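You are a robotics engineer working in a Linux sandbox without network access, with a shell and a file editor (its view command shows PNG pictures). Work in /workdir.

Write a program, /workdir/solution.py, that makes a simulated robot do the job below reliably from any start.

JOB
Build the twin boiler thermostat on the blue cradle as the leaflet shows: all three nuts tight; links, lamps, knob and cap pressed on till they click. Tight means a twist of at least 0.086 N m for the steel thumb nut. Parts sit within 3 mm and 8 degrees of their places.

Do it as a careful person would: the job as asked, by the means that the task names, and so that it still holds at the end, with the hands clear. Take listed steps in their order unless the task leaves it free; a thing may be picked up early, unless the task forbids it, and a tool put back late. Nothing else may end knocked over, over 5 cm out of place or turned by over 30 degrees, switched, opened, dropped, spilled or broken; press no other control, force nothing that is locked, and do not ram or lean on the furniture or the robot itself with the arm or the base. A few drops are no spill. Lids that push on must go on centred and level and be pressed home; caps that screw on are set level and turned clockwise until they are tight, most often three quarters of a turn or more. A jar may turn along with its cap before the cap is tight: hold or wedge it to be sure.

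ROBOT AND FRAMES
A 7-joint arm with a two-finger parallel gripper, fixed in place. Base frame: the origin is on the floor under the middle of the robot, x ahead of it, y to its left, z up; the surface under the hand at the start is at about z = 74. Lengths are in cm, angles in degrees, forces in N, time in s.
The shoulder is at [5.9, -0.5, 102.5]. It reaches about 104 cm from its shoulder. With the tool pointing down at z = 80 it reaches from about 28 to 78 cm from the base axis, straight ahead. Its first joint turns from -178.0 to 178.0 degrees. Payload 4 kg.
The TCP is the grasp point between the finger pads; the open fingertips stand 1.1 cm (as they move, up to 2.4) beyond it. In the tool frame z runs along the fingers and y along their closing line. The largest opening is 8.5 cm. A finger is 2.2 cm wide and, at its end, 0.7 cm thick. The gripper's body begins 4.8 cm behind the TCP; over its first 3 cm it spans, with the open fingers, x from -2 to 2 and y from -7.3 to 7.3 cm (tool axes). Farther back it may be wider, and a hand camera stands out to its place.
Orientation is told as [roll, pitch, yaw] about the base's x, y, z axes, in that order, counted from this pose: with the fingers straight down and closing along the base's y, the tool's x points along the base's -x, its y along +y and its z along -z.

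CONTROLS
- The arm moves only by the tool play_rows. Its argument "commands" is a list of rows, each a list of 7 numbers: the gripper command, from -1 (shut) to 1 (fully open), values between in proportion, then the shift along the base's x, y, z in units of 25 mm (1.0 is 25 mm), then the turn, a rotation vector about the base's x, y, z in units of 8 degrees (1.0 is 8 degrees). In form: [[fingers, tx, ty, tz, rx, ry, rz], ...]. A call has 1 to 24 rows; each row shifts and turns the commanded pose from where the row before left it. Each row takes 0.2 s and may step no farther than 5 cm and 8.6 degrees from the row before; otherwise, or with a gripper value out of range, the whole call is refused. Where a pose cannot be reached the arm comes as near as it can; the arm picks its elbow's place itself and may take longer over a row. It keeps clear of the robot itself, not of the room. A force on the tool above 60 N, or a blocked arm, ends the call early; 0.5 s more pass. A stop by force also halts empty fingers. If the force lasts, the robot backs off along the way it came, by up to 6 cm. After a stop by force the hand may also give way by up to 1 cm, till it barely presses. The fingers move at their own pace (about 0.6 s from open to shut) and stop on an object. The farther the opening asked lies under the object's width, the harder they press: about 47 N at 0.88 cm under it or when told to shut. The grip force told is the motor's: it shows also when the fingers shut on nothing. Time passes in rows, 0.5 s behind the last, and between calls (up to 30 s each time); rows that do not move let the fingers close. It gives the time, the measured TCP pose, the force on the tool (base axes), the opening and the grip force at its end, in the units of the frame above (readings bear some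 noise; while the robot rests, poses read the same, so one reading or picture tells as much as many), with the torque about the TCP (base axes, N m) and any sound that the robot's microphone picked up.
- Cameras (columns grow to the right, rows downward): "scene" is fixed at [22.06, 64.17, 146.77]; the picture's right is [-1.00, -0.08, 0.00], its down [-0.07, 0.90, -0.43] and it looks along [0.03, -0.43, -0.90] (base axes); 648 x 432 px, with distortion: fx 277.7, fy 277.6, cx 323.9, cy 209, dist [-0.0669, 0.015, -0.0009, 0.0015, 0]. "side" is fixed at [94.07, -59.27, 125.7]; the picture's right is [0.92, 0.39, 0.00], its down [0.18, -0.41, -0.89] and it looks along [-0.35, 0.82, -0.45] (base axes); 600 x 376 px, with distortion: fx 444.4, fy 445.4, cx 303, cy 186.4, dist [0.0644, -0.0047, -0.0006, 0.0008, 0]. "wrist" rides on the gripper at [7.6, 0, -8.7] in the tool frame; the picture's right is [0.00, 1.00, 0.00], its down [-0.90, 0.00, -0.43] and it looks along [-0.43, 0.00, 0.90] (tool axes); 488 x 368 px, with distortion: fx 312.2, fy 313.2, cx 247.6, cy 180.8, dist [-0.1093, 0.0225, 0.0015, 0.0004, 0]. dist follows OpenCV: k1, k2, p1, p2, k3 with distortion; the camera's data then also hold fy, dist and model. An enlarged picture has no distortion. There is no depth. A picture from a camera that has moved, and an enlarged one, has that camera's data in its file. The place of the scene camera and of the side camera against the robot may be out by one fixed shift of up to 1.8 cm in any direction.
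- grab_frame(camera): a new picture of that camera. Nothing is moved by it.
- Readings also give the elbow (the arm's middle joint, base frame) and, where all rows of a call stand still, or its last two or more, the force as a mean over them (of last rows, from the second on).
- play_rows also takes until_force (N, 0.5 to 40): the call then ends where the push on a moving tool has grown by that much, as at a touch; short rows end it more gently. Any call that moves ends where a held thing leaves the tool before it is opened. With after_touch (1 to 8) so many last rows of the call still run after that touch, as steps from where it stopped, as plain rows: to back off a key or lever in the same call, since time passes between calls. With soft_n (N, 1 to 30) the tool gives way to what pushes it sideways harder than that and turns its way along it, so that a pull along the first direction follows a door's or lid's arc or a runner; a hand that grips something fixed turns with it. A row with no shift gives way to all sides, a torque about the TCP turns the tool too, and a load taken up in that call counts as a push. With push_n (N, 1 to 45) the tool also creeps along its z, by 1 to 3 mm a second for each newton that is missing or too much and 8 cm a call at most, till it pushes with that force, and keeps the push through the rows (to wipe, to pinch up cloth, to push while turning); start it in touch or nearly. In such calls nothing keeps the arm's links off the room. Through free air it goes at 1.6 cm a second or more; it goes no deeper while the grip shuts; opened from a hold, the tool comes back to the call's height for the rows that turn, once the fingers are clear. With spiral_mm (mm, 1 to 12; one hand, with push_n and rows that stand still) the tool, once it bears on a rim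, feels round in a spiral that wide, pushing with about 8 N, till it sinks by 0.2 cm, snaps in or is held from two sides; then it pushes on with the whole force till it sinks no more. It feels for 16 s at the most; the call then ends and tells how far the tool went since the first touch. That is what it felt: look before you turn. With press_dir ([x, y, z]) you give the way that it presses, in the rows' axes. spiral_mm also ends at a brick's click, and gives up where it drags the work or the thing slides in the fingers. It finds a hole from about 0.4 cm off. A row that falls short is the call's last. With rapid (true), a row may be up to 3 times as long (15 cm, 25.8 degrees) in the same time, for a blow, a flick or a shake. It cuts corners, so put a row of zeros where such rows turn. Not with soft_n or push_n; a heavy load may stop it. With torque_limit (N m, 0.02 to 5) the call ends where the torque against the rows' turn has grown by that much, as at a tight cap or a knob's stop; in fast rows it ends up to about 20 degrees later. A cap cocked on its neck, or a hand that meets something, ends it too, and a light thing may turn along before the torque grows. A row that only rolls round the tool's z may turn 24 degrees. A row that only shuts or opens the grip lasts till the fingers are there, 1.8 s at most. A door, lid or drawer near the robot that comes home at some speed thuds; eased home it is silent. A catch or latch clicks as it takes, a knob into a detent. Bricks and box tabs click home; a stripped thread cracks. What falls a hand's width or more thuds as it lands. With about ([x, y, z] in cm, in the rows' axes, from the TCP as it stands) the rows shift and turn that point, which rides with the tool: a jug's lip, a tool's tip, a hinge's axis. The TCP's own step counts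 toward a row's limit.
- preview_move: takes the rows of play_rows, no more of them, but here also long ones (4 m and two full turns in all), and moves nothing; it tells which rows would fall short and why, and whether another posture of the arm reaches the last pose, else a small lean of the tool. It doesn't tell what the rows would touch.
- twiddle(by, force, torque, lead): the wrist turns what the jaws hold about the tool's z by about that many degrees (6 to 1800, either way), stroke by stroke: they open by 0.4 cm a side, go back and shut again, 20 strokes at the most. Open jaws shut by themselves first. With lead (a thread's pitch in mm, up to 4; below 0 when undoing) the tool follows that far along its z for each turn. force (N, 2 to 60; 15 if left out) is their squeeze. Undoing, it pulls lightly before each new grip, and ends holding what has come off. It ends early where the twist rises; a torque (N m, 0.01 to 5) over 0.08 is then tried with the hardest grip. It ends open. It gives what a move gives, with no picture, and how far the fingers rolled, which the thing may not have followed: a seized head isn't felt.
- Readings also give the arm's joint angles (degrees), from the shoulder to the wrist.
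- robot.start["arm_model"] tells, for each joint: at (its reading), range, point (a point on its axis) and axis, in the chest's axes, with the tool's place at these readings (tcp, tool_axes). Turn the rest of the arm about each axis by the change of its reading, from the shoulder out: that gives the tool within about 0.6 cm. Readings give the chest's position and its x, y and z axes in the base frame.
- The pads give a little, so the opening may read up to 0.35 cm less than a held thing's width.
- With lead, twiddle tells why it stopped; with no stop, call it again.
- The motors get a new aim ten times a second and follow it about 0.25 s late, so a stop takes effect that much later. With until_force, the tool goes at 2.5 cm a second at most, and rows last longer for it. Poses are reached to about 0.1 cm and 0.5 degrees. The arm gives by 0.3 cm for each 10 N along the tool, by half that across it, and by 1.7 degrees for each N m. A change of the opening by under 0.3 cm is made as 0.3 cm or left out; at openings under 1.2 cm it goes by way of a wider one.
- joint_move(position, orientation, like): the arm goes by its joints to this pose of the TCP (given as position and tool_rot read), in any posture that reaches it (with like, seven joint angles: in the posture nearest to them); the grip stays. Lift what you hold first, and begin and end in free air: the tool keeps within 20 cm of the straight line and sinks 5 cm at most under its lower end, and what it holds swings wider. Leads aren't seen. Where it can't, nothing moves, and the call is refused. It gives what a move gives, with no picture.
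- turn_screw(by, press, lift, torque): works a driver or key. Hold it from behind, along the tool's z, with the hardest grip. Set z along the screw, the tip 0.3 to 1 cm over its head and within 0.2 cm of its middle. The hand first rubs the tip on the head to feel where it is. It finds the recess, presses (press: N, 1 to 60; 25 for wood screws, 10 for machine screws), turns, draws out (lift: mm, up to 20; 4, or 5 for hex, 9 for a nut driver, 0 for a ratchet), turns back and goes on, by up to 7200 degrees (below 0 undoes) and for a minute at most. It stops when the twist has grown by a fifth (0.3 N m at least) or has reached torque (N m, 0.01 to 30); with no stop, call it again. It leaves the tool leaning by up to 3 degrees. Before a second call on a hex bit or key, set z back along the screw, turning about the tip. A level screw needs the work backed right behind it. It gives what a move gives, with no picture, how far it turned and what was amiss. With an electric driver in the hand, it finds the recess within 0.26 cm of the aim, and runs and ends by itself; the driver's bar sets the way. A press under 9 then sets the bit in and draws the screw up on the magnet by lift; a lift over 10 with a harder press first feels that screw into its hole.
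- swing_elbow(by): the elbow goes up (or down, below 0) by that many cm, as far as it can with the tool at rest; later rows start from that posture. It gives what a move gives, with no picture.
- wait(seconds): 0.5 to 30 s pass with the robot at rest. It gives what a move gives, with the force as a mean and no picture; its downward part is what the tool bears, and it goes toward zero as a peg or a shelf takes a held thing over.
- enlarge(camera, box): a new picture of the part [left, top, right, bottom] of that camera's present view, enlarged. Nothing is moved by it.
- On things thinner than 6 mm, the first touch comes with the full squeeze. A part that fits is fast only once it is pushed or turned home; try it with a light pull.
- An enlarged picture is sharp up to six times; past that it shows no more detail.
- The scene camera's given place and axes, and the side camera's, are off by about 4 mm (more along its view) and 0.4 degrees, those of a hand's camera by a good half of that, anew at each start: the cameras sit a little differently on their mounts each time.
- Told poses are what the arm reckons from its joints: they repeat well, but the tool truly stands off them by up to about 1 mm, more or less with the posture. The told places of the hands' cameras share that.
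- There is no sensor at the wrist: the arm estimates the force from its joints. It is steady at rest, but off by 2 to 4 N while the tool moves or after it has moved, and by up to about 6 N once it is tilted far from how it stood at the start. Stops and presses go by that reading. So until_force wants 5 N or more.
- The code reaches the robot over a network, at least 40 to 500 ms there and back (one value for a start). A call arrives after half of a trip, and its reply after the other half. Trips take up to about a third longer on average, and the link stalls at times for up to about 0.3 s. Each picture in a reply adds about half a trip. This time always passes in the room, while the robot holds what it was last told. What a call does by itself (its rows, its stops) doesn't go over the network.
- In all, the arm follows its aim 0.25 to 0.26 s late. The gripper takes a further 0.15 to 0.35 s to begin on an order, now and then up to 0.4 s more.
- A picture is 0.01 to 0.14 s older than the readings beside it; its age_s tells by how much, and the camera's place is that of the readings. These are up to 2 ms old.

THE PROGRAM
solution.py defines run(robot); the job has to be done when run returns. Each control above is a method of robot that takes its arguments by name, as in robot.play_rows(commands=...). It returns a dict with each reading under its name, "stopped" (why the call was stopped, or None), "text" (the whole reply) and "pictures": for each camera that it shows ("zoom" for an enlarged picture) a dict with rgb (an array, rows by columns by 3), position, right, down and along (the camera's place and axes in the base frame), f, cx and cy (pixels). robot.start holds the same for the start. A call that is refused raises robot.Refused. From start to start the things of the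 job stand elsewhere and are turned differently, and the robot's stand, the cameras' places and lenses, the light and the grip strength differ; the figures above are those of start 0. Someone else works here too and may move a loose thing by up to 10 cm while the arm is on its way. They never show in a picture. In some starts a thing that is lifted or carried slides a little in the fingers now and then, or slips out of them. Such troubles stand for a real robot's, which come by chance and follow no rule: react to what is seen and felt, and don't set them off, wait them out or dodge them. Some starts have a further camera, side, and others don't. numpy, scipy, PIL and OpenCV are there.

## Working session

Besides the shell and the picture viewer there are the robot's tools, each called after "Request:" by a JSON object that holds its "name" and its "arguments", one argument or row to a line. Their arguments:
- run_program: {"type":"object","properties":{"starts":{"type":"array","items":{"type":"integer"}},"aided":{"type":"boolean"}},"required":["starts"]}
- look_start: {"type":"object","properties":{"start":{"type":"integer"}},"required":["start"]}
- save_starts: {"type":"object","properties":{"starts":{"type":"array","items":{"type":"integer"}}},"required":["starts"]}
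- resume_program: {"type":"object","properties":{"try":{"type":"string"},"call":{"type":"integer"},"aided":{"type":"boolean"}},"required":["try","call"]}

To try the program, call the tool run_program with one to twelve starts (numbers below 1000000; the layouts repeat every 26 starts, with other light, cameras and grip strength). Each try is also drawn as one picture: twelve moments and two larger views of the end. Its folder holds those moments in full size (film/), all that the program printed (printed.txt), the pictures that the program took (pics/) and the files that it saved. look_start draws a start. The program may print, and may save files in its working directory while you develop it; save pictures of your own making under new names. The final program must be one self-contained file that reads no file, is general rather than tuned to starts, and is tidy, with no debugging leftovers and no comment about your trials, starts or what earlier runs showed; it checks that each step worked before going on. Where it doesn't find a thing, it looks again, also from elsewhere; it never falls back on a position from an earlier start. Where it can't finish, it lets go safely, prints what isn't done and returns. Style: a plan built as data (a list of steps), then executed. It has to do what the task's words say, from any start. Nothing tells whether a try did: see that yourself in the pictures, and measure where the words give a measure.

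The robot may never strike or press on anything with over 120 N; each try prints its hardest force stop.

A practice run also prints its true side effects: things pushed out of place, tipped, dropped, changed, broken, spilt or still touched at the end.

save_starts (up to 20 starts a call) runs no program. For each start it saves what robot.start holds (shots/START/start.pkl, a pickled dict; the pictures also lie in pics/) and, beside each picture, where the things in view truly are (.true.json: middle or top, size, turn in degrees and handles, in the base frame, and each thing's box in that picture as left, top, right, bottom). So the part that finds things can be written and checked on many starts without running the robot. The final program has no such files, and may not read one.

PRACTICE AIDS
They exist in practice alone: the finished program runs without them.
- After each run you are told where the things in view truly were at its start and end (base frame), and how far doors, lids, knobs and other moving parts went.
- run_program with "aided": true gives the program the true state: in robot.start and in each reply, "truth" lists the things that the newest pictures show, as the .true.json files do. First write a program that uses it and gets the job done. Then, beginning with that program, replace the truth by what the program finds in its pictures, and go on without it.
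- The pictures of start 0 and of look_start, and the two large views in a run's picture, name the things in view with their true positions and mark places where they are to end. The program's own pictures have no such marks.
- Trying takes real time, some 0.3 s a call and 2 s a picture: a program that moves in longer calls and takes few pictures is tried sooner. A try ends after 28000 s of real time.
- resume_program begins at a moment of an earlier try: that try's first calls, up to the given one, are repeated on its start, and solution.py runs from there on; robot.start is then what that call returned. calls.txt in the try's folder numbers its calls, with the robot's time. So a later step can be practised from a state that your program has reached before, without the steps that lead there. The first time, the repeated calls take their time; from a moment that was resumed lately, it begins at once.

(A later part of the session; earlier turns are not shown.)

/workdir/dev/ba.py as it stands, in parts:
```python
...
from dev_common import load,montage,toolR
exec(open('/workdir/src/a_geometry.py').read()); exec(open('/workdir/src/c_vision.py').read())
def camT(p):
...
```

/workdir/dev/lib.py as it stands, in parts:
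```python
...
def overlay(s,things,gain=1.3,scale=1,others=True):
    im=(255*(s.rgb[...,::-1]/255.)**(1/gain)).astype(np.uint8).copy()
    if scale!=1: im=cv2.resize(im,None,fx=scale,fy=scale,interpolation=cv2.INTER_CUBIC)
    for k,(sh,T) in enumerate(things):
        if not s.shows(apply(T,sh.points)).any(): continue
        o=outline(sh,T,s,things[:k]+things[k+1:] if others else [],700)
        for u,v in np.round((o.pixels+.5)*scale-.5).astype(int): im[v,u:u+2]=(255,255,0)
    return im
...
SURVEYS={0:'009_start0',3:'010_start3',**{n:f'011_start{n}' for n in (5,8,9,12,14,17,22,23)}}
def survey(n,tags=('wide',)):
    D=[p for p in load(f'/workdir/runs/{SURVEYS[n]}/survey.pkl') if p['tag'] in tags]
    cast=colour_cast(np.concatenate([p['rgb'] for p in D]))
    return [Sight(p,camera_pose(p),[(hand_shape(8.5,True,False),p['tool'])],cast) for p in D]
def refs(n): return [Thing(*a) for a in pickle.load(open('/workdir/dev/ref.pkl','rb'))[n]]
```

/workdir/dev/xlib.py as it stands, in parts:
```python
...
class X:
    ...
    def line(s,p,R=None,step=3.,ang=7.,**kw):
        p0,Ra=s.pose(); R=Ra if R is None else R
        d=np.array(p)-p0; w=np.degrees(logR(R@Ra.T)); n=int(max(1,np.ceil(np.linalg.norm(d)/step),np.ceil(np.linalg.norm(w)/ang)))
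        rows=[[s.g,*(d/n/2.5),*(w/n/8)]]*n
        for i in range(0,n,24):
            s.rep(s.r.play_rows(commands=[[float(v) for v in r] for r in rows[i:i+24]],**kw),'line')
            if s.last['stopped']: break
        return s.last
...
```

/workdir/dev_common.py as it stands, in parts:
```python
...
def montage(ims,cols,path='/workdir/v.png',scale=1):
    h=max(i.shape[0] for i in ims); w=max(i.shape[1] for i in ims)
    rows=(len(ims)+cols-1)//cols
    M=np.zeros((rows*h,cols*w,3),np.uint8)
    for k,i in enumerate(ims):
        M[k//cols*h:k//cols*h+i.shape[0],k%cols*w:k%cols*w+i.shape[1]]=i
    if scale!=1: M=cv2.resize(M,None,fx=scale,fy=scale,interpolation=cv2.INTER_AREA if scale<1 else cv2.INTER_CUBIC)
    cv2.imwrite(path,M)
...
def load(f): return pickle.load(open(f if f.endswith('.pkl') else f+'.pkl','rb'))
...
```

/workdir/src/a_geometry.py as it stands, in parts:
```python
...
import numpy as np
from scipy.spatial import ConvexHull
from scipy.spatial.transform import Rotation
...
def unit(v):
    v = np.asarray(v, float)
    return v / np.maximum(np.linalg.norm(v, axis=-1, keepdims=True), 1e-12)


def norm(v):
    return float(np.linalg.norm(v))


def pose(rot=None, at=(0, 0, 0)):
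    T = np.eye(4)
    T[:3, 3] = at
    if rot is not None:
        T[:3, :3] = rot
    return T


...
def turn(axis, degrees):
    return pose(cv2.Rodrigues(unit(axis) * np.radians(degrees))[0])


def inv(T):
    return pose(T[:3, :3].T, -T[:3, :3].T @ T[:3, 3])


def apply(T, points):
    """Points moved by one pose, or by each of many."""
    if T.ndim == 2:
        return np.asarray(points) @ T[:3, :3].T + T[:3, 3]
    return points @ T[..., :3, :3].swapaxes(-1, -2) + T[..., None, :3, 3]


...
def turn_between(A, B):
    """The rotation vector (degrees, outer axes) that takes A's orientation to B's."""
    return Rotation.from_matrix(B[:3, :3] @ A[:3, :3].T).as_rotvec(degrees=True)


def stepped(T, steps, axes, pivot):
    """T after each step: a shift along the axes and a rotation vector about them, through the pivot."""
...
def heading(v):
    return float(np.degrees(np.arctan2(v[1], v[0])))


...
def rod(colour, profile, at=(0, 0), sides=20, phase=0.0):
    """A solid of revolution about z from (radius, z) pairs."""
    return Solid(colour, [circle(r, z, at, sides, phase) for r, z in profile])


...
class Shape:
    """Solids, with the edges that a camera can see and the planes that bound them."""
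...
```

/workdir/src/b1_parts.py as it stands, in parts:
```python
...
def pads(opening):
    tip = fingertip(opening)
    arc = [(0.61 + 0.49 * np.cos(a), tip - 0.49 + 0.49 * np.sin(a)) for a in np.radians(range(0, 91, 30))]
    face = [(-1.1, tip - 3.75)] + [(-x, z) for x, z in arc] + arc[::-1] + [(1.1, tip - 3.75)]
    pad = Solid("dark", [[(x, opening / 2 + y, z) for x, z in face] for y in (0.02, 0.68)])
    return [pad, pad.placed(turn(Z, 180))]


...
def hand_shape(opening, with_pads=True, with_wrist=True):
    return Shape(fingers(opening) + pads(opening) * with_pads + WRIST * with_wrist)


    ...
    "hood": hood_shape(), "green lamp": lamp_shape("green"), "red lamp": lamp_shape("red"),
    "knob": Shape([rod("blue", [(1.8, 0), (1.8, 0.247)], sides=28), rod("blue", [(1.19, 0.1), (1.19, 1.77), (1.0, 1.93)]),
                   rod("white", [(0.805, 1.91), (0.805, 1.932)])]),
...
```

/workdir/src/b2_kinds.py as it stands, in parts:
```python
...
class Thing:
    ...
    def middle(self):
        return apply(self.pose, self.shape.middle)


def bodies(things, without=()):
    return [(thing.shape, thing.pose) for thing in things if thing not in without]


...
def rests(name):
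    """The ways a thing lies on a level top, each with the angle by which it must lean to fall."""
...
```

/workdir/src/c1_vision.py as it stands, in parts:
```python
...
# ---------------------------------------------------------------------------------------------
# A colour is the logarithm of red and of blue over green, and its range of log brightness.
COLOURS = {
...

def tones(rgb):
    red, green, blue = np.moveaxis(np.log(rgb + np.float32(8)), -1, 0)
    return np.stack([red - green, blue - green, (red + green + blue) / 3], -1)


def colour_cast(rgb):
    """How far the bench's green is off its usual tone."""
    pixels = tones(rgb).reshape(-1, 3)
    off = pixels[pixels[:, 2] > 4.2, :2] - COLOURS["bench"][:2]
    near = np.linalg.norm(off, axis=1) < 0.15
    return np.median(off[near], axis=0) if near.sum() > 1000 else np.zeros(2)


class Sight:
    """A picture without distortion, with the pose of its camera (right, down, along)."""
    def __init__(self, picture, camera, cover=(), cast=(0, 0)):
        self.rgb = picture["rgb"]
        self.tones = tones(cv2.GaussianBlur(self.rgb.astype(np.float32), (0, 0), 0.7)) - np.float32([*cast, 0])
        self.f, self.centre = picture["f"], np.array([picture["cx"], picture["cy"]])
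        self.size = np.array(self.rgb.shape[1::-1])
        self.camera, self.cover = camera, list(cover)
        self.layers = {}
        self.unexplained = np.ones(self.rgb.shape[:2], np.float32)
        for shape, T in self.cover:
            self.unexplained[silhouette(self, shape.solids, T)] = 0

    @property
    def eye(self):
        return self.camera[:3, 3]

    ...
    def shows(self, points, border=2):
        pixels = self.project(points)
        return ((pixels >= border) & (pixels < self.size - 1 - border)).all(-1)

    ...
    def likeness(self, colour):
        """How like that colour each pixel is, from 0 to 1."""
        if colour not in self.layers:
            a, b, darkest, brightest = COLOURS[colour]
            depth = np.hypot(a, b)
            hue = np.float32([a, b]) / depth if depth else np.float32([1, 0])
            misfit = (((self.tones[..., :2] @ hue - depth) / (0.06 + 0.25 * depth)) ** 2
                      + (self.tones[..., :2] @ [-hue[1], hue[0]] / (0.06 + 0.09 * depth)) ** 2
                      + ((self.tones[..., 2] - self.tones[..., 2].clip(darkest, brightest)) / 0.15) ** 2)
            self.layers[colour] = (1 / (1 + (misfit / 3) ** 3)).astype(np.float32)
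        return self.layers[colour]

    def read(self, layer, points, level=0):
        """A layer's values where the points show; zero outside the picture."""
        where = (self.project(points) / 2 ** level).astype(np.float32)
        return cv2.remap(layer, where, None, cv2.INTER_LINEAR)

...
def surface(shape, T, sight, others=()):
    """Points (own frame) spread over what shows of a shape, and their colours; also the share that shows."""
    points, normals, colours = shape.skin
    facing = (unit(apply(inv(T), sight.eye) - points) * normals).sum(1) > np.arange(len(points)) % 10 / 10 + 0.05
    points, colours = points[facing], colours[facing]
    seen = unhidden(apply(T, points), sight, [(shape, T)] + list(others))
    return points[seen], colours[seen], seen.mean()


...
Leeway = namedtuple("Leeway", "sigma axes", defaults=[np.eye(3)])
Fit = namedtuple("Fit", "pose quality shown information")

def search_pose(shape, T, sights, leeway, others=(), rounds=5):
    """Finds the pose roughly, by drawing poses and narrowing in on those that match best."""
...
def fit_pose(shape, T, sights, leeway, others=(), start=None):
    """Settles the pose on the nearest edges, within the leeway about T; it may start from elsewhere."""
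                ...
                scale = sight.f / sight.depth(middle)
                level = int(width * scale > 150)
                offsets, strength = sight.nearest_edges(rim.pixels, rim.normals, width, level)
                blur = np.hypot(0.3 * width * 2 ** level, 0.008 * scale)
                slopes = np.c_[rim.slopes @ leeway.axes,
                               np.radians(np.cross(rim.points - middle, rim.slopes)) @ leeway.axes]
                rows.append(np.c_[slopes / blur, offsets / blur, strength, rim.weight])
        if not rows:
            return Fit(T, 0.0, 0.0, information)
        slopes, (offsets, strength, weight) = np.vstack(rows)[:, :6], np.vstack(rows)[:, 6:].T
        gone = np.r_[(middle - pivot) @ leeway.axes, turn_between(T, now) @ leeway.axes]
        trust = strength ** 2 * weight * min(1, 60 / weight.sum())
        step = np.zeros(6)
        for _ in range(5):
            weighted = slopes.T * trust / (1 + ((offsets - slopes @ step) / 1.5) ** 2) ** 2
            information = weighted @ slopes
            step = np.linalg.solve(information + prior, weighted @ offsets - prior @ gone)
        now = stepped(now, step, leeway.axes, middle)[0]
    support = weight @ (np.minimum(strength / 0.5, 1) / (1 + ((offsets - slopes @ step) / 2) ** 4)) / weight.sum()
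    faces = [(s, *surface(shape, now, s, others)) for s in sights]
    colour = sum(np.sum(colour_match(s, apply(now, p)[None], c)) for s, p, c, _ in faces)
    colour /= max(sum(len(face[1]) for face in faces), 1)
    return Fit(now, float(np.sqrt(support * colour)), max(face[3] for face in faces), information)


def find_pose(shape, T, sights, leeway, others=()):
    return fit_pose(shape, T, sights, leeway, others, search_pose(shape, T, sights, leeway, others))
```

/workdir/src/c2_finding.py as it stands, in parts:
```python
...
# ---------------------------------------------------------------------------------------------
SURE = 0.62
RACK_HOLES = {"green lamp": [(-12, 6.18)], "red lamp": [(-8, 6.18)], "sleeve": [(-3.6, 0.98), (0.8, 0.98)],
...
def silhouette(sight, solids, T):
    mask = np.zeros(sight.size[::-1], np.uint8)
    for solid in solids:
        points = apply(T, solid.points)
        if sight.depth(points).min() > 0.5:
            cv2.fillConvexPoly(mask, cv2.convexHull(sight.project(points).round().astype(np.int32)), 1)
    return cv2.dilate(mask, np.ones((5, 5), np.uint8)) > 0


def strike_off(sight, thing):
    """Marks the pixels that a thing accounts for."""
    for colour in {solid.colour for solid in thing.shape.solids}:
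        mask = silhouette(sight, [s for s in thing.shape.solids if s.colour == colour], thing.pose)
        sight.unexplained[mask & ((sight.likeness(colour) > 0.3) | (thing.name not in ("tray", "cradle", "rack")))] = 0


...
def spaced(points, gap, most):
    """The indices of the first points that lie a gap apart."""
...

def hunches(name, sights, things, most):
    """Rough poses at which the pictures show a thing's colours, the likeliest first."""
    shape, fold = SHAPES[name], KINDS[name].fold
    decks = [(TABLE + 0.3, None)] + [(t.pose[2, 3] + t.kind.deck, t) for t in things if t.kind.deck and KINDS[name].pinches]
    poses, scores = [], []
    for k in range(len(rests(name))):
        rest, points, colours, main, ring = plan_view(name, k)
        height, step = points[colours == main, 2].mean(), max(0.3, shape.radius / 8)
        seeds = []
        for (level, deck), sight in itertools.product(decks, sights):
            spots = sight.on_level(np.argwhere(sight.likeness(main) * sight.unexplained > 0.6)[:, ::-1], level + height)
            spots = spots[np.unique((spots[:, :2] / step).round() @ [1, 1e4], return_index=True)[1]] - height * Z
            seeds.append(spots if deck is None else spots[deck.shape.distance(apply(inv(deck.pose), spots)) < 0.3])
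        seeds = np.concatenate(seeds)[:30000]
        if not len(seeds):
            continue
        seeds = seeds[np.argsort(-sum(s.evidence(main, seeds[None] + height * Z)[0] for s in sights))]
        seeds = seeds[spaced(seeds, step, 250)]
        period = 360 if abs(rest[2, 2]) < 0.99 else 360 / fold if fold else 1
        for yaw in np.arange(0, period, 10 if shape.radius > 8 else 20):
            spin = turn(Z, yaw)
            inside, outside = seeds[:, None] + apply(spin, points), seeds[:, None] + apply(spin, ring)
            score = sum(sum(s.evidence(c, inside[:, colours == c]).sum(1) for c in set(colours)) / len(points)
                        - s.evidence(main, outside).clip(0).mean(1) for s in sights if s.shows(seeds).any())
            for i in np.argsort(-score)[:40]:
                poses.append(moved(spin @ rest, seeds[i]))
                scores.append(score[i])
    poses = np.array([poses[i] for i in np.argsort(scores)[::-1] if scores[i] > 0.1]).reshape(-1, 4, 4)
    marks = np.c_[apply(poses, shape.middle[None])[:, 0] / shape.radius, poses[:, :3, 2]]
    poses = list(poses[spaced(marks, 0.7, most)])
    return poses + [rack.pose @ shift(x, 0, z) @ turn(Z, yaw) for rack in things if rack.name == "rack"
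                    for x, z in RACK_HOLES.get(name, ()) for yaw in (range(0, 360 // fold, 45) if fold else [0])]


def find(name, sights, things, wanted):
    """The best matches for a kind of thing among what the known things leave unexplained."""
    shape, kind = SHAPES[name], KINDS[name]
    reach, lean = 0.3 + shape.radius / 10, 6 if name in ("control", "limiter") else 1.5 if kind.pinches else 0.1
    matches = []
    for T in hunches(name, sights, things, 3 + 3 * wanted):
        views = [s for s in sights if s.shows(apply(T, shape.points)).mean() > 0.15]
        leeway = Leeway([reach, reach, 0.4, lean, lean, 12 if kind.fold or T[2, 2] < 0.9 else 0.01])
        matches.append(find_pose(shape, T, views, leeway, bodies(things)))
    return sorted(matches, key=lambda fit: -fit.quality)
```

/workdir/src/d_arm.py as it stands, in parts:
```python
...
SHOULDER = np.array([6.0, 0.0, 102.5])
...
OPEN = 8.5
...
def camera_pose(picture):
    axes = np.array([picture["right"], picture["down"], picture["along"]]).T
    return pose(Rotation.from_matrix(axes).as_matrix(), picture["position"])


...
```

View /workdir/v.png

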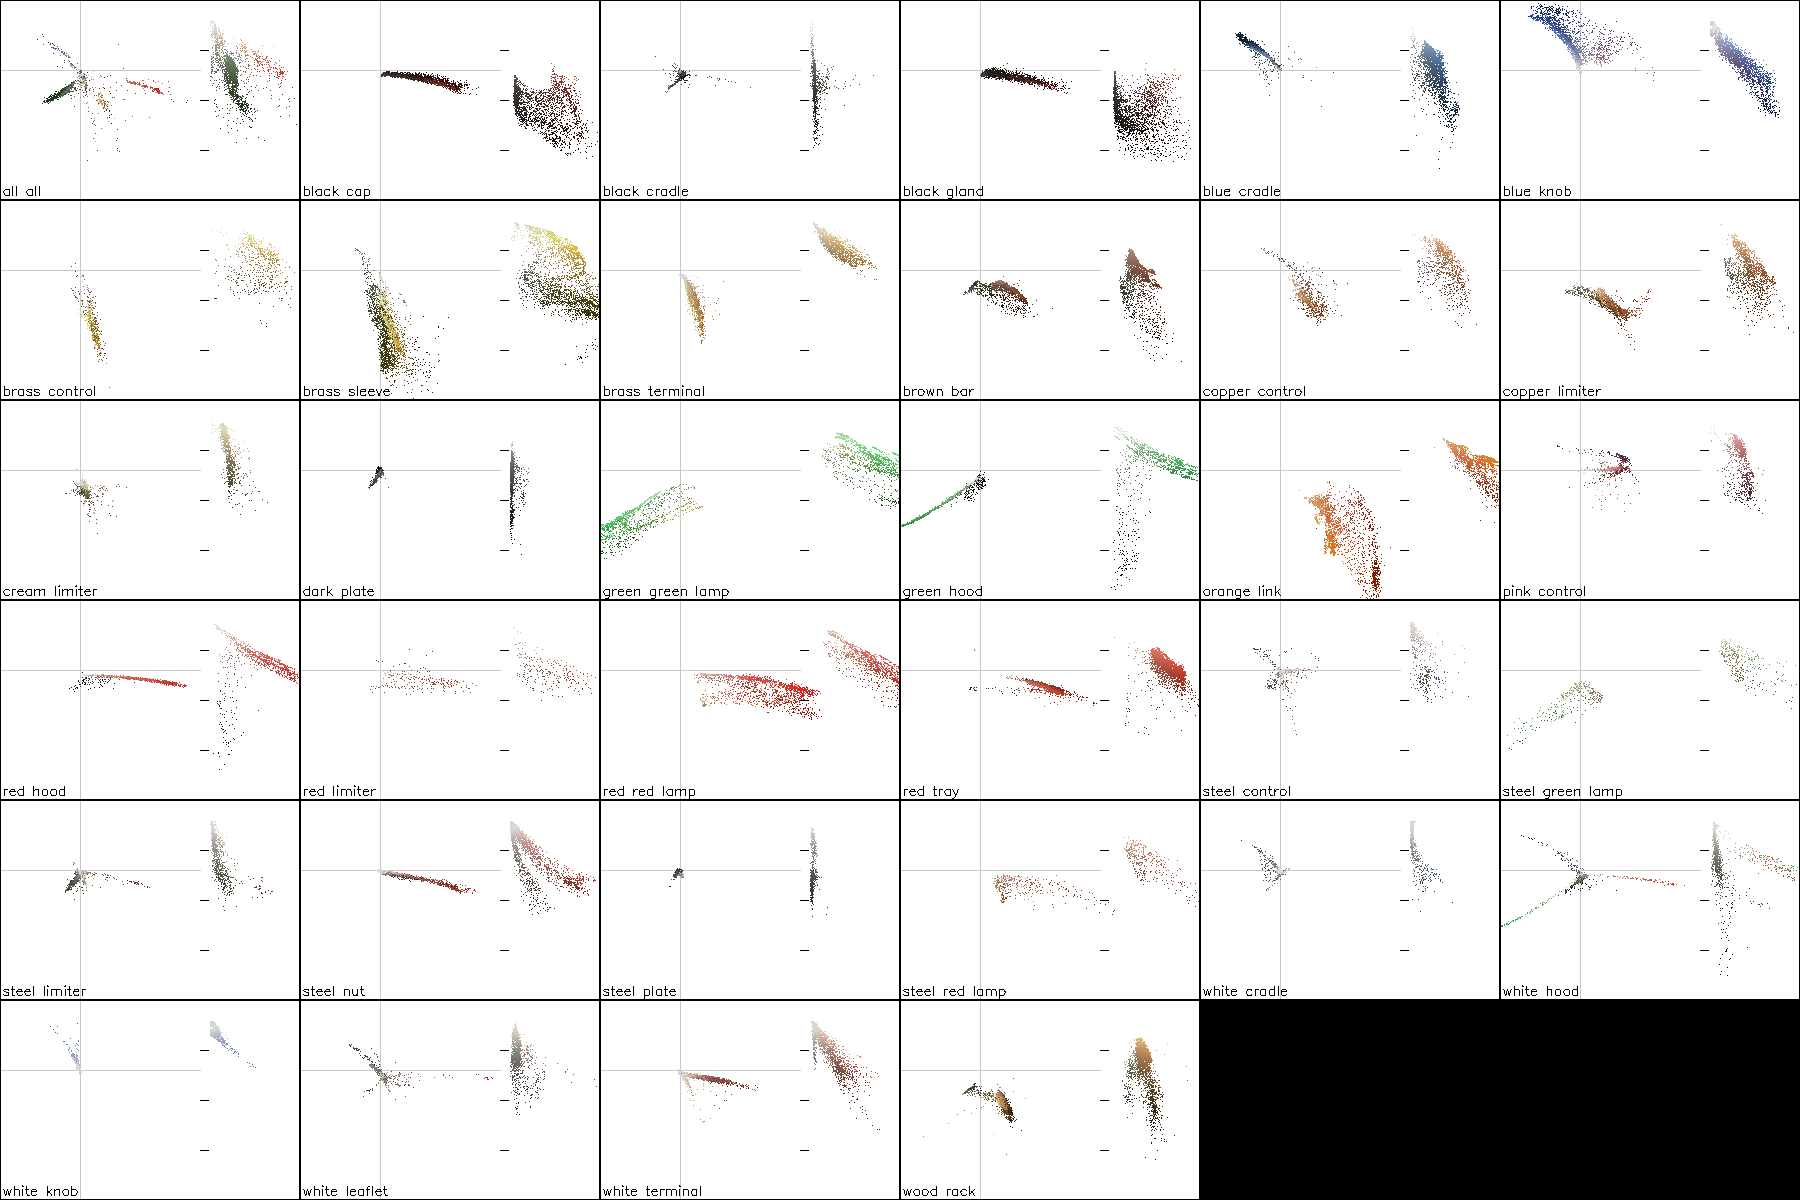

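```bash
cd /workdir; python3 - <<'E'
p='/workdir/src/c1_vision.py'; s=open(p).read()
a=s.index('# A colour is'); b=s.index('def tones')
s=s[:a]+'''# A colour runs from a pale to a deep tint, each the logarithm of red and of blue over green,
# and has a range of log brightness.
COLOURS = {
    "bench": ((-0.1, -0.17), (-0.25, -0.3), 3.7, 5.2), "blue": ((-0.15, 0.15), (-0.55, 0.45), 3.5, 5.1),
    "navy": ((-0.12, 0.35), (-0.6, 0.8), 3.7, 5.2), "red": ((0.6, -0.14), (1.4, -0.35), 3.9, 5.1),
    "wood": ((0.25, -0.36), (0.38, -0.6), 3.8, 5.3), "white": ((0, 0), (0.05, -0.05), 4.7, 5.6),
    "steel": ((0, 0), (0.1, -0.03), 4.3, 5.6), "dark": ((-0.02, -0.02), (0.02, 0), 3.5, 4.9),
    "black": ((0.03, -0.03), (0.35, -0.08), 2.5, 4.2), "brass": ((0.06, -0.45), (0.2, -1.2), 3.6, 5.4),
    "copper": ((0.25, -0.33), (0.5, -0.6), 3.9, 5.2), "pink": ((0.28, 0.03), (0.58, 0.12), 4.1, 5.3),
    "cream": ((0.04, -0.17), (0.1, -0.3), 4.5, 5.5), "brown": ((0.22, -0.18), (0.55, -0.38), 3.9, 5.0),
    "orange": ((0.48, -0.52), (0.85, -1.2), 4.0, 5.2), "green": ((-0.45, -0.38), (-1.1, -0.8), 4.3, 5.4),
}
USUAL_BENCH = (-0.17, -0.26)


'''+s[b:]
s=s.replace('COLOURS["bench"][:2]','USUAL_BENCH')
a=s.index('            a, b, darkest'); b=s.index('            self.layers[colour] =')
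s=s[:a]+'''            pale, deep, darkest, brightest = map(np.float32, COLOURS[colour])
            tint, light = self.tones[..., :2] - pale, self.tones[..., 2]
            nearest = (tint @ (deep - pale) / norm(deep - pale) ** 2).clip(0, 1)[..., None] * (deep - pale)
            slack = 0.04 + 0.09 * np.linalg.norm(pale + nearest, axis=-1)
            misfit = ((tint - nearest) ** 2).sum(-1) / slack ** 2 + ((light - light.clip(darkest, brightest)) / 0.15) ** 2
'''+s[b:]
s=s.replace('''    facing = (unit(apply(inv(T), sight.eye) - points) * normals).sum(1) > np.arange(len(points)) % 10 / 10 + 0.05
''','''    facing = (unit(apply(inv(T), sight.eye) - points) * normals).sum(1) * (0.7 + 0.3 * normals @ T[2, :3])
    facing = facing > np.arange(len(points)) % 10 / 10 + 0.05
''')
open(p,'w').write(s)
p='/workdir/src/b1_parts.py'; s=open(p).read()
s=s.replace('''rod("blue", [(1.8, 0), (1.8, 0.247)], sides=28), rod("blue",''','''rod("navy", [(1.8, 0), (1.8, 0.247)], sides=28), rod("navy",''')
open(p,'w').write(s)
p='/workdir/src/c2_finding.py'; s=open(p).read()
s=s.replace('''        matches.append(find_pose(shape, T, views, leeway, bodies(things)))
''','''        fit = find_pose(shape, T, views, leeway, bodies(things))
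        if fit.quality > 0.2:
            matches.append(fit._replace(quality=fit.quality * standing_out(Thing(name, fit.pose), views)))
''')
s=s.replace('''def find(name''','''def standing_out(thing, sights):
    """Near 1 where a thing covers something new, and has the bench or known things all round it."""
    inside, around = [], []
    for sight in sights:
        mask = silhouette(sight, thing.shape.solids, thing.pose)
        core, near, far = (grown(mask, pixels) for pixels in (0, 2, 4))
        inside.append(sight.unexplained[core & sight.open])
        around.append(np.maximum(sight.likeness("bench"), 1 - sight.unexplained)[far & ~near & sight.open])
    inside, around = np.concatenate(inside), np.concatenate(around)
    return float(np.sqrt(inside.mean() * around.mean())) if len(inside) and len(around) else 0.0


def find(name''')
s=s.replace('''    return cv2.dilate(mask, np.ones((5, 5), np.uint8)) > 0
''','''    return mask


def grown(mask, pixels):
    return cv2.dilate(mask, np.ones((2 * pixels + 1,) * 2, np.uint8)) > 0
''')
s=s.replace('''mask = silhouette(sight, [s for s in thing.shape.solids if s.colour == colour], thing.pose)''','''mask = grown(silhouette(sight, [s for s in thing.shape.solids if s.colour == colour], thing.pose), 2)''')
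s=s.replace('''        seeds = np.concatenate(seeds)[:30000]
''','''        seeds = np.concatenate(seeds)
        seeds = seeds[np.abs(np.linalg.norm((seeds - SHOULDER)[:, :2], axis=1) - 65) < 40][:30000]
''')
open(p,'w').write(s)
p='/workdir/src/c1_vision.py'; s=open(p).read()
s=s.replace('''        self.unexplained = np.ones(self.rgb.shape[:2], np.float32)
        for shape, T in self.cover:
            self.unexplained[silhouette(self, shape.solids, T)] = 0
''','''        self.open = np.ones(self.rgb.shape[:2], bool)
        for shape, T in self.cover:
            self.open &= ~grown(silhouette(self, shape.solids, T), 3)
        self.unexplained = self.open.astype(np.float32)
''')
open(p,'w').write(s)
E
cat > dev/det.py <<'E'
from dev.lib import *
def same(t,r):
    if norm(t.middle-r.middle)>(1.5 if t.name in('leaflet',) else .8): return False
    k=t.kind.fold or 72
    return min(norm(turn_between(t.pose,r.pose@turn(Z,360*i/k))) for i in range(k))<(20 if t.name!='sleeve' else 35)
for n in map(int,sys.argv[1:]):
    S=survey(n); things=[]; R=refs(n); t=time.time(); out=[]
    for name,kind in KINDS.items():
        M=find(name,S,things,kind.count); got=[]; line=[]
        for f in M:
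            th=Thing(name,f.pose); ok=any(same(th,r) for r in R if r.name==name)
            if all(norm(th.middle-g.middle)>1.2 for g in got) and len(got)<kind.count: got.append(th); line.append(('%d' if ok else 'BAD%d')%(100*f.quality))
            elif not ok and not any(l[0] in '~x' for l in line): line.append(('~' if any(norm(th.middle-g.middle)<1.2 for g in got) else 'x')+'%d'%(100*f.quality))
        things+=got
        for g in got:
            for s in S: strike_off(s,g)
        out.append(name[:5]+' '+','.join(line))
    print(n,round(time.time()-t),'s',' | '.join(out),flush=True)
montage([overlay(s,bodies(things)) for s in S[:6]],3)
E
cp dev/det.py det.py; (python3 det.py 0 3 5 8 9 > /tmp/a.txt &  python3 det.py 12 14 22 23 17 >/tmp/b.txt; wait); cat /tmp/a.txt /tmp/b.txt
```

```text
0 45 s cradl 51,x21 | tray 68,x43 | rack BAD51,x45 | leafl 52,x31 | hood BAD79,~74 | plate 75,x44 | contr 56 | limit 51,x19 | bar 58,~58 | sleev 41,BAD39,~25 | knob BAD34,~31 | link BAD74,~57 | termi BAD51,BAD49,~45 | gland BAD38,~37,BAD32 | green BAD23,~21 | red l BAD24,~23 | cap 46,~38 | nut 79,~76,BAD65,BAD60
3 40 s cradl 66,x17 | tray 70,x39 | rack BAD57,x49 | leafl 67,x40 | hood BAD78,~64 | plate 83,x54 | contr BAD46 | limit BAD48,~48 | bar 86,~85 | sleev 73,46,~46 | knob BAD33,x28 | link 69,BAD67,~66 | termi 57,51,~51 | gland BAD45,~36 | green BAD24 | red l 47,~19 | cap BAD54,~48 | nut 76,~75,BAD62,BAD59
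5 54 s cradl 72,x11 | tray 76,x43 | rack BAD55,x49 | leafl BAD52,x45 | hood BAD80,~61 | plate 86,x48 | contr BAD56 | limit BAD58,~56 | bar BAD86,x55 | sleev 83,~46,BAD42 | knob BAD35,~31 | link 76,~73,BAD71 | termi 50,BAD46,~28 | gland BAD39,~38 | green BAD30,~28 | red l BAD37,~32 | cap BAD56,~56 | nut BAD66,~56,BAD55
8 42 s cradl 67,x17 | tray 79,x18 | rack BAD54,x51 | leafl BAD21,x20 | hood BAD66,~53 | plate 85,x43 | contr  | limit 65,x26 | bar 91,~90 | sleev 81,78,~56 | knob BAD57,x38 | link BAD73,71,~71 | termi 54,52,x43 | gland 51,~40 | green BAD30,~28 | red l BAD31,~30 | cap BAD61,~47 | nut 68,BAD67,~65,BAD47
9 52 s cradl 60,x23 | tray 67,x16 | rack 62,x51 | leafl BAD40,x29 | hood BAD83,~77 | plate 70,x39 | contr 62,~34 | limit BAD55,x19 | bar 71,~70 | sleev 55,52,~49 | knob BAD34,~29 | link 63,~62,60 | termi BAD56,BAD46,x41 | gland BAD47,~36 | green 50,~27 | red l 55,~29 | cap BAD48,~46 | nut 56,~55,BAD38
12 50 s cradl 72,x9 | tray 65,x41 | rack 63,x46 | leafl BAD47,x22 | hood BAD82,~70 | plate 80,x41 | contr BAD62 | limit 65,~55 | bar 84,~83 | sleev 77,71,~49 | knob BAD60,x33 | link BAD74,67,~66 | termi BAD49,48,~46 | gland BAD44,~39 | green 60,~26 | red l 60,~33 | cap BAD56,~53 | nut 59,~55
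14 52 s cradl 59,x25 | tray BAD40,x18 | rack 62,x46 | leafl BAD36,x35 | hood BAD76,~63 | plate 76,x45 | contr BAD55,~53 | limit 65,x22 | bar 85,~85 | sleev 77,55,~48 | knob BAD30,~28 | link 70,~70,BAD66 | termi 53,~44,BAD20 | gland 34,~28 | green 57,~31 | red l 54,x24 | cap BAD54,~47 | nut 76,~62,BAD56
22 49 s cradl 73,x11 | tray 73,x32 | rack 62,~58 | leafl BAD49,x45 | hood BAD80,~68 | plate 68,x45 | contr 71 | limit 62,~54 | bar BAD86,~49 | sleev 78,77,~48 | knob BAD33,~30 | link BAD73,71,~71 | termi BAD50,BAD47,~47 | gland BAD44,~42,BAD39 | green BAD60,~28 | red l 72,~34 | cap 45,~34 | nut BAD69,BAD64,BAD48,x40
23 44 s cradl 60,x11 | tray 74,x46 | rack BAD60,x43 | leafl BAD46,x43 | hood BAD76,~68 | plate 82,x52 | contr BAD59 | limit 60,~48 | bar BAD80,~55 | sleev 76,~46,BAD43 | knob BAD34,~33 | link BAD65,BAD65,~47 | termi 56,~52,49 | gland BAD36,~36 | green BAD34,~28 | red l BAD31,x31 | cap BAD58,~53 | nut BAD62,~60,BAD54
17 44 s cradl 59,x19 | tray 70,x35 | rack BAD55,~55 | leafl 68,x38 | hood BAD83,~82 | plate 63,x32 | contr 47,~30 | limit 53,~49 | bar 73,~71 | sleev 84,79,~52 | knob 45,~31 | link BAD59,58,~58 | termi 50,48,~47 | gland BAD40,BAD35,~33 | green  | red l 40 | cap BAD43,~30 | nut BAD63,~62,BAD60,BAD55
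```

```bash
cd /workdir; cat >> src/c1_vision.py <<'E'


def camera_error(clues):
    """The hand camera's true pose in its assumed frame, from views of things at rest.

    A clue is a shape, its pose, the leeway of that pose, and the sights that show it.
    """
    seen = [(k, sight, fit_pose(shape, T, [sight], Leeway([0.5] * 3 + [2] * 3), start=search_pose(
        shape, T, [sight], Leeway([0.25] * 3 + [0.4] * 3)))) for k, (shape, T, _, sights) in enumerate(clues) for sight in sights]
    seen = [(k, sight, fit, np.linalg.cholesky(fit.information + 1e-6 * np.eye(6)).T)
            for k, sight, fit in seen if fit.quality > 0.4]
    sigmas = np.array([[0.2, 0.2, 0.35, 0.25, 0.25, 0.25]] + [clue[2].sigma for clue in clues])

    def residuals(x):
        steps = x.reshape(-1, 6) * sigmas
        error, rows = stepped(np.eye(4), steps[0], np.eye(3), np.zeros(3))[0], [x]
        for k, sight, fit, root in seen:
            shape, T, leeway, _ = clues[k]
            T = stepped(T, steps[k + 1], leeway.axes, apply(T, shape.middle))[0]
            T = sight.camera @ inv(error) @ inv(sight.camera) @ T
            rows.append(root @ np.r_[apply(T, shape.middle) - apply(fit.pose, shape.middle), turn_between(fit.pose, T)])
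        return np.concatenate(rows)

    best = least_squares(residuals, np.zeros(sigmas.size), loss="soft_l1", f_scale=3).x
    return stepped(np.eye(4), best[:6] * sigmas[0], np.eye(3), np.zeros(3))[0]
E
sed -i 's/^from scipy.spatial import ConvexHull/from scipy.optimize import least_squares\nfrom scipy.spatial import ConvexHull/' src/a_geometry.py
cat > t.py <<'E'
from dev.lib import *
EYES={}
for n in SURVEYS:
    R=refs(n); S=survey(n,('wide','tile')); p=[p for p in load(f'runs/{SURVEYS[n]}/survey.pkl') if p['tag']=='pads'][0]
    P=Sight(p,camera_pose(p),[(hand_shape(p['width'],False,False),p['tool'])]); t0=time.time()
    clues=[(t.shape,pose(turn(Z,heading(t.pose[:3,0]))[:3,:3],[*t.pose[:2,3],74]),Leeway([1,1,.02,.02,.02,3]),[s for s in S if s.shows(apply(t.pose,t.shape.points)).mean()>.7]) for t in R if t.name in('cradle','tray')]
    pc=(Shape(pads(p['width'])),p['tool'],Leeway([.02]*3+[.1]*3),[P])
    out=[]
    for cl in (clues+[pc],clues,[pc]):
        E=camera_error(cl); out.append(np.r_[E[:3,3],turn_between(np.eye(4),E)])
        if len(cl)==3: EYES[n]=E
    print(n,*out,round(time.time()-t0))
pickle.dump(EYES,open('dev/eyes.pkl','wb'))
E
python3 t.py
```

```text
0 [ 0.12 -0.12  0.17  0.14  0.35 -0.35] [ 0.12 -0.12  0.17  0.14  0.35 -0.35] [0. 0. 0. 0. 0. 0.] 2
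3 [-0.09  0.07  0.23  0.11  0.16 -0.17] [-0.11  0.1   0.33  0.04  0.08 -0.19] [-0.08  0.04  0.18  0.01  0.16 -0.08] 2
5 [-0.02 -0.02 -0.2  -0.02  0.24  0.06] [ 0.52 -0.3  -0.19 -0.18  0.02  0.19] [-0.03 -0.03 -0.23 -0.19  0.08 -0.09] 3
8 [-0.35 -0.03 -0.31  0.04  0.17 -0.05] [-0.   -0.21 -0.27 -0.08  0.04  0.05] [-0.36 -0.06 -0.43 -0.23  0.06 -0.05] 3
9 [ 0.1  -0.12  0.01  0.41  0.24 -0.19] [ 0.39 -0.26  0.04  0.36  0.06 -0.12] [ 0.12 -0.12 -0.09 -0.05  0.03 -0.16] 2
12 [-0.13  0.24  0.24  0.36 -0.08  0.12] [ 0.02  0.15  0.26  0.32 -0.17  0.16] [-0.14  0.2   0.16 -0.22 -0.05  0.12] 3
14 [-0.18  0.21 -0.3   0.5   0.28  0.04] [-0.26  0.05 -0.25  0.36  0.29 -0.  ] [-0.15  0.19 -0.39  0.03  0.17  0.07] 4
17 [ 0.04 -0.2  -0.05  0.13  0.22 -0.27] [ 0.04 -0.2  -0.05  0.13  0.22 -0.27] [0. 0. 0. 0. 0. 0.] 2
22 [ 0.23  0.09  0.3   0.13 -0.03  0.11] [ 0.32 -0.19  0.35 -0.11 -0.08  0.17] [ 0.21  0.07  0.25 -0.13  0.01  0.08] 2
23 [-0.08 -0.14  0.13  0.31 -0.14  0.09] [ 0.16 -0.28  0.15  0.22 -0.29  0.16] [-0.1  -0.16  0.05 -0.02 -0.13  0.07] 3
```

```bash
cd /workdir; cat > t.py <<'E'
from dev.lib import *
ims=[]
for n in (0,17,8,14,22,9):
    p=[p for p in load(f'runs/{SURVEYS[n]}/survey.pkl') if p['tag']=='pads'][0]
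    P=Sight(p,camera_pose(p),[(hand_shape(p['width'],False,False),p['tool'])])
    sh=Shape(pads(p['width'])); T=p['tool']
    st=search_pose(sh,T,[P],Leeway([.25]*3+[.4]*3)); f=fit_pose(sh,T,[P],Leeway([.5]*3+[2]*3),start=st)
    print(n,p['width'],f.quality,(inv(T)@f.pose)[:3,3],turn_between(T,f.pose)@T[:3,:3])
    ims.append(overlay(P,[(sh,f.pose)],1.8))
montage(ims,3)
E
python3 t.py
```

```text
0 3.01 0.1344928455837765 [-0.28 -0.16  0.28] [0.14 0.25 0.05]
17 2.97 0.22040170582064808 [-0.23 -0.05  0.16] [0.04 0.3  0.4 ]
8 2.99 0.7348894196353444 [-0.21  0.34  0.39] [0.06 0.46 0.14]
14 3.04 0.5122533064768952 [0.   0.12 0.44] [ 0.25 -0.1   0.03]
22 2.96 0.6872409131990304 [ 0.19 -0.21 -0.18] [ 0.04  0.26 -0.13]
9 2.96 0.7179197866443061 [-0.14 -0.13  0.04] [-0.06  0.13  0.21]
```

View /workdir/v.png

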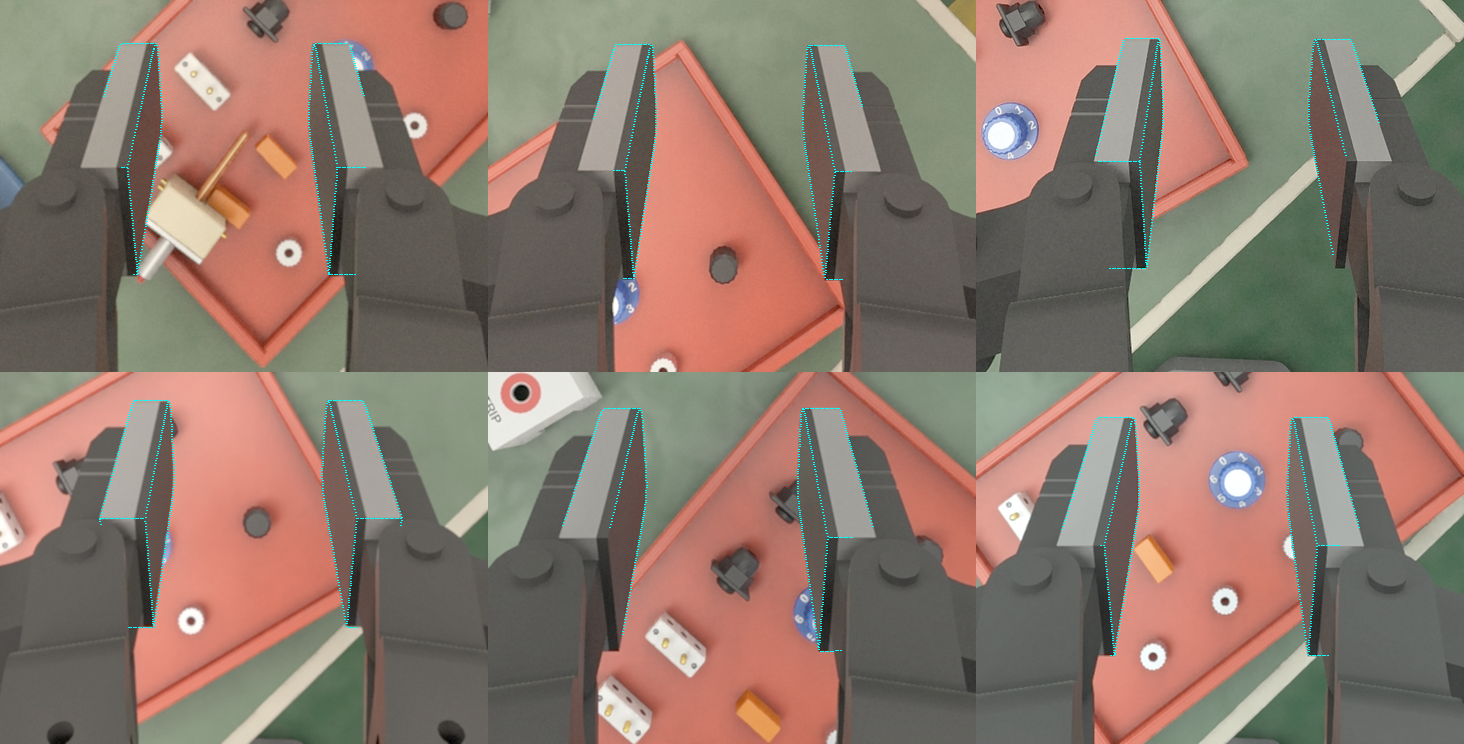

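```bash
cd /workdir; python3 - <<'E'
p='/workdir/src/c1_vision.py'; s=open(p).read()
s=s.replace('"pose quality shown information"','"pose quality support shown information"')
s=s.replace('Fit(T, 0.0, 0.0, information)','Fit(T, 0.0, 0.0, 0.0, information)').replace('float(np.sqrt(support * colour)), max','float(np.sqrt(support * colour)), support, max')
s=s.replace('if fit.quality > 0.4]','if fit.support > 0.35]')
open(p,'w').write(s)
E
cat > t.py <<'E'
from dev.lib import *
EYES={}
for n in SURVEYS:
    R=refs(n); S=survey(n,('wide','tile')); D=load(f'runs/{SURVEYS[n]}/survey.pkl'); t0=time.time()
    clues=[(t.shape,pose(turn(Z,heading(t.pose[:3,0]))[:3,:3],[*t.pose[:2,3],74]),Leeway([1,1,.02,.02,.02,3]),[s for s in S if s.shows(apply(t.pose,t.shape.points)).mean()>.7]) for t in R if t.name in('cradle',)]
    pc=lambda p:(Shape(pads(p['width'] if p['width']<8 else 8.5)),p['tool'],Leeway([.02]*3+[.1]*3),[Sight(p,camera_pose(p))])
    p3=[pc(p) for p in D if p['tag']=='pads']; pw=[pc(p) for p in D if p['tag']=='wide'][:3]
    out=[]
    for cl in (clues+p3+pw,p3,pw):
        E=camera_error(cl); out.append(np.r_[E[:3,3],turn_between(np.eye(4),E)])
        if len(cl)==5: EYES[n]=E
    print(n,*out,round(time.time()-t0))
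pickle.dump(EYES,open('dev/eyes.pkl','wb'))
E
python3 t.py
```

```text
0 [ 0.1  -0.06 -0.17  0.18  0.38 -0.3 ] [ 0.14 -0.14 -0.35 -0.07  0.13  0.01] [ 0.18 -0.08 -0.15 -0.06  0.15  0.03] 2
3 [-0.08  0.09  0.19  0.09  0.25 -0.11] [-0.07  0.03  0.18 -0.07  0.16 -0.06] [-0.06  0.04  0.2  -0.25  0.21 -0.08] 2
5 [-0.02 -0.04 -0.2  -0.14  0.04  0.05] [-0.03 -0.04 -0.22 -0.22  0.07 -0.08] [-0.04 -0.08 -0.18 -0.37  0.08 -0.07] 1
8 [-0.34 -0.05 -0.36 -0.09  0.14 -0.07] [-0.35 -0.06 -0.43 -0.23  0.05 -0.06] [-0.33 -0.08 -0.35 -0.32  0.09 -0.09] 2
9 [ 0.07 -0.03 -0.03  0.49  0.23 -0.23] [ 0.12 -0.12 -0.08 -0.08  0.03 -0.15] [ 0.1  -0.11 -0.   -0.11  0.11 -0.19] 2
12 [-0.15  0.33  0.2   0.42 -0.06  0.11] [-0.14  0.21  0.16 -0.21 -0.05  0.12] [-0.16  0.25  0.23 -0.2  -0.04  0.07] 2
14 [-0.17  0.28 -0.37  0.63  0.23 -0.  ] [-0.15  0.19 -0.4   0.02  0.17  0.07] [-0.15  0.17 -0.34 -0.08  0.13  0.06] 2
17 [ 0.   -0.1  -0.11  0.12  0.2  -0.27] [ 0.01 -0.16 -0.22 -0.09  0.14 -0.25] [ 0.01 -0.13 -0.08 -0.14  0.13 -0.3 ] 1
22 [0.19 0.12 0.31 0.13 0.02 0.1 ] [ 0.21  0.06  0.25 -0.18  0.02  0.09] [ 0.17  0.06  0.34 -0.32  0.07  0.06] 1
23 [-0.08 -0.12  0.09  0.34 -0.14  0.07] [-0.1  -0.18  0.06 -0.11 -0.13  0.07] [-0.1  -0.2   0.11 -0.2  -0.03  0.11] 2
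```

```bash
cd /workdir; python3 - <<'E'
p='/workdir/src/c1_vision.py'; s=open(p).read()
s=s[:s.index('\n\ndef camera_error')]
s+='''

def camera_error(shots):
    """The hand camera's true pose in its told frame, from where pictures show the open pads."""
    sights = [Sight(picture, inv(tool) @ camera_pose(picture)) for picture, tool in shots]
    seen = find_pose(Shape(pads(OPEN)), np.eye(4), sights, Leeway([0.25, 0.25, 0.3, 0.1, 0.03, 0.15]))
    return inv(sights[0].camera) @ inv(seen.pose) @ sights[0].camera
'''
open(p,'w').write(s)
p='/workdir/src/a_geometry.py'; s=open(p).read()
s=s.replace('from scipy.optimize import least_squares\n','')
open(p,'w').write(s)
p='/workdir/src/c2_finding.py'; s=open(p).read()
s=s.replace('def hunches(name, sights, things, most):','def hunches(name, sights, things, most, fallen):')
s=s.replace('''    for k in range(len(rests(name))):
''','''    for k in range(len(rests(name)) if fallen or name in LYING else 1):
''')
s=s.replace('def find(name, sights, things, wanted):','def find(name, sights, things, wanted, fallen=False):').replace('3 + 3 * wanted):','2 + 2 * wanted, fallen):')
s=s.replace('SURE = 0.62','SURE = 0.5\nLYING = ("control", "limiter", "sleeve")')
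s=s.replace('''    marks = np.c_[apply(poses, shape.middle[None])[:, 0] / shape.radius, poses[:, :3, 2]]
    poses = list(poses[spaced(marks, 0.7, most)])
''','''    marks = np.c_[apply(poses, shape.middle[None])[:, 0] / min(shape.radius, 5), poses[:, :3, 2], poses[:, :3, 0] * (fold == 1)]
    poses = list(poses[spaced(marks, 0.7, most)])
''')
open(p,'w').write(s)
p='/workdir/dev/lib.py'; s=open(p).read()
s=s.replace('''    return [Sight(p,camera_pose(p),''','''    E=camera_error([(p,p['tool']) for p in load(f'/workdir/runs/{SURVEYS[n]}/survey.pkl') if p['tag']=='wide'][:4])
    return [Sight(p,camera_pose(p)@E,''')
open(p,'w').write(s)
E
(python3 det.py 0 3 5 8 9 > /tmp/a.txt &  python3 det.py 12 14 22 23 17 >/tmp/b.txt; wait); cat /tmp/a.txt /tmp/b.txt
```

```text
0 45 s cradl 56,x8 | tray 72,x42 | rack 53,~52 | leafl BAD36,x32 | hood 69,~62 | plate 79 | contr BAD57,x8 | limit 51,~19 | bar 59 | sleev 44,BAD39,x21 | knob  | link 74,38,x17 | termi 46,BAD35,x28 | gland 39,~32 | green 47 | red l 58,x31 | cap BAD62,x31 | nut BAD27,~27,BAD21,BAD20
3 37 s cradl 68,x5 | tray 71,x36 | rack 62,~59 | leafl BAD49,~49 | hood 79,x21 | plate 85,x57 | contr 56 | limit 53,x21 | bar 90 | sleev 74,49,~47 | knob  | link 68,66,~18 | termi 56,53,x27 | gland 45,~32 | green BAD52 | red l 48 | cap BAD49,~48 | nut 76,75,70,x31
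5 26 s cradl 73,x9 | tray 77 | rack 62,~54 | leafl BAD52,~52 | hood 80,x23 | plate 87 | contr 70 | limit 70,~56 | bar 86 | sleev 83,~47,BAD44 | knob 63 | link 76,72,~22 | termi 55,55,x21 | gland 50,~37 | green 71 | red l 68 | cap BAD53,~50 | nut 70,64,64
8 25 s cradl 67,x11 | tray 76 | rack 61,~59 | leafl BAD71,~71 | hood 86,~65 | plate 83,x53 | contr 59,~33 | limit BAD52,x12 | bar 89 | sleev 83,80,~50 | knob 61 | link 75,75 | termi 55,54,x34 | gland 51,~35 | green 66 | red l 70 | cap BAD53,~40 | nut 69,68,66,x40
9 26 s cradl 64,x11 | tray 69 | rack 65,~64 | leafl BAD51,x31 | hood 80,~63 | plate 77 | contr 67,x17 | limit 62,x19 | bar 80 | sleev 61,56,~51 | knob 61 | link 65,63,~19 | termi 56,48,x28 | gland BAD34,~33 | green 52 | red l 50,x32 | cap BAD52,~50 | nut 78,75,60
12 50 s cradl 76,x22 | tray 74,x14 | rack 67,~66 | leafl BAD54,~52 | hood 85,~71 | plate 85,x54 | contr 72,x10 | limit BAD58,x27 | bar 87,x13 | sleev 81,79,~46 | knob 64 | link 72,68,x3 | termi 58,55,x54 | gland 51,~34 | green 70 | red l 66,x35 | cap 53,x49 | nut 65,64,64
14 43 s cradl 58,x7 | tray 75,x28 | rack 61,~58 | leafl BAD44,~44 | hood 74,x24 | plate 74 | contr BAD51,~50 | limit 65,~54 | bar 84 | sleev 77,BAD57,~44 | knob  | link 68,67 | termi 51,45,x23 | gland 42,41,~30 | green 56 | red l BAD60,x23 | cap 41,x8 | nut 74,63,62,x39
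22 18 s cradl 73,x4 | tray 74,~61 | rack 65,~59 | leafl BAD50,x46 | hood 81,x42 | plate 68,x48 | contr 72 | limit 67,~56 | bar 89 | sleev 77,71,~47 | knob 60 | link 71,71,x15 | termi 54,52,x23 | gland 48,~38,BAD30 | green 58 | red l 73 | cap 46,x37 | nut 68,63,62,x29
23 26 s cradl 62,x9 | tray 72 | rack 62,~60 | leafl BAD46,~46 | hood BAD21,x20 | plate 85,x54 | contr 69 | limit 65,~23 | bar 80 | sleev 82,76,~46 | knob 57 | link 68,67,x9 | termi 58,52,x21 | gland 45,~32 | green 73 | red l 88,x24 | cap BAD53,~51 | nut 80,71,67,x18
17 35 s cradl 63,x4 | tray 71,x38 | rack 58,~56 | leafl BAD46,x34 | hood 82,x27 | plate 69 | contr 50,~49 | limit 56,~52 | bar 79 | sleev 81,78,~50 | knob 51 | link 64,60,~20 | termi 53,52,x21 | gland 46,~32,BAD31 | green 55 | red l 38 | cap 42,x39 | nut 72,69,64,x25
```

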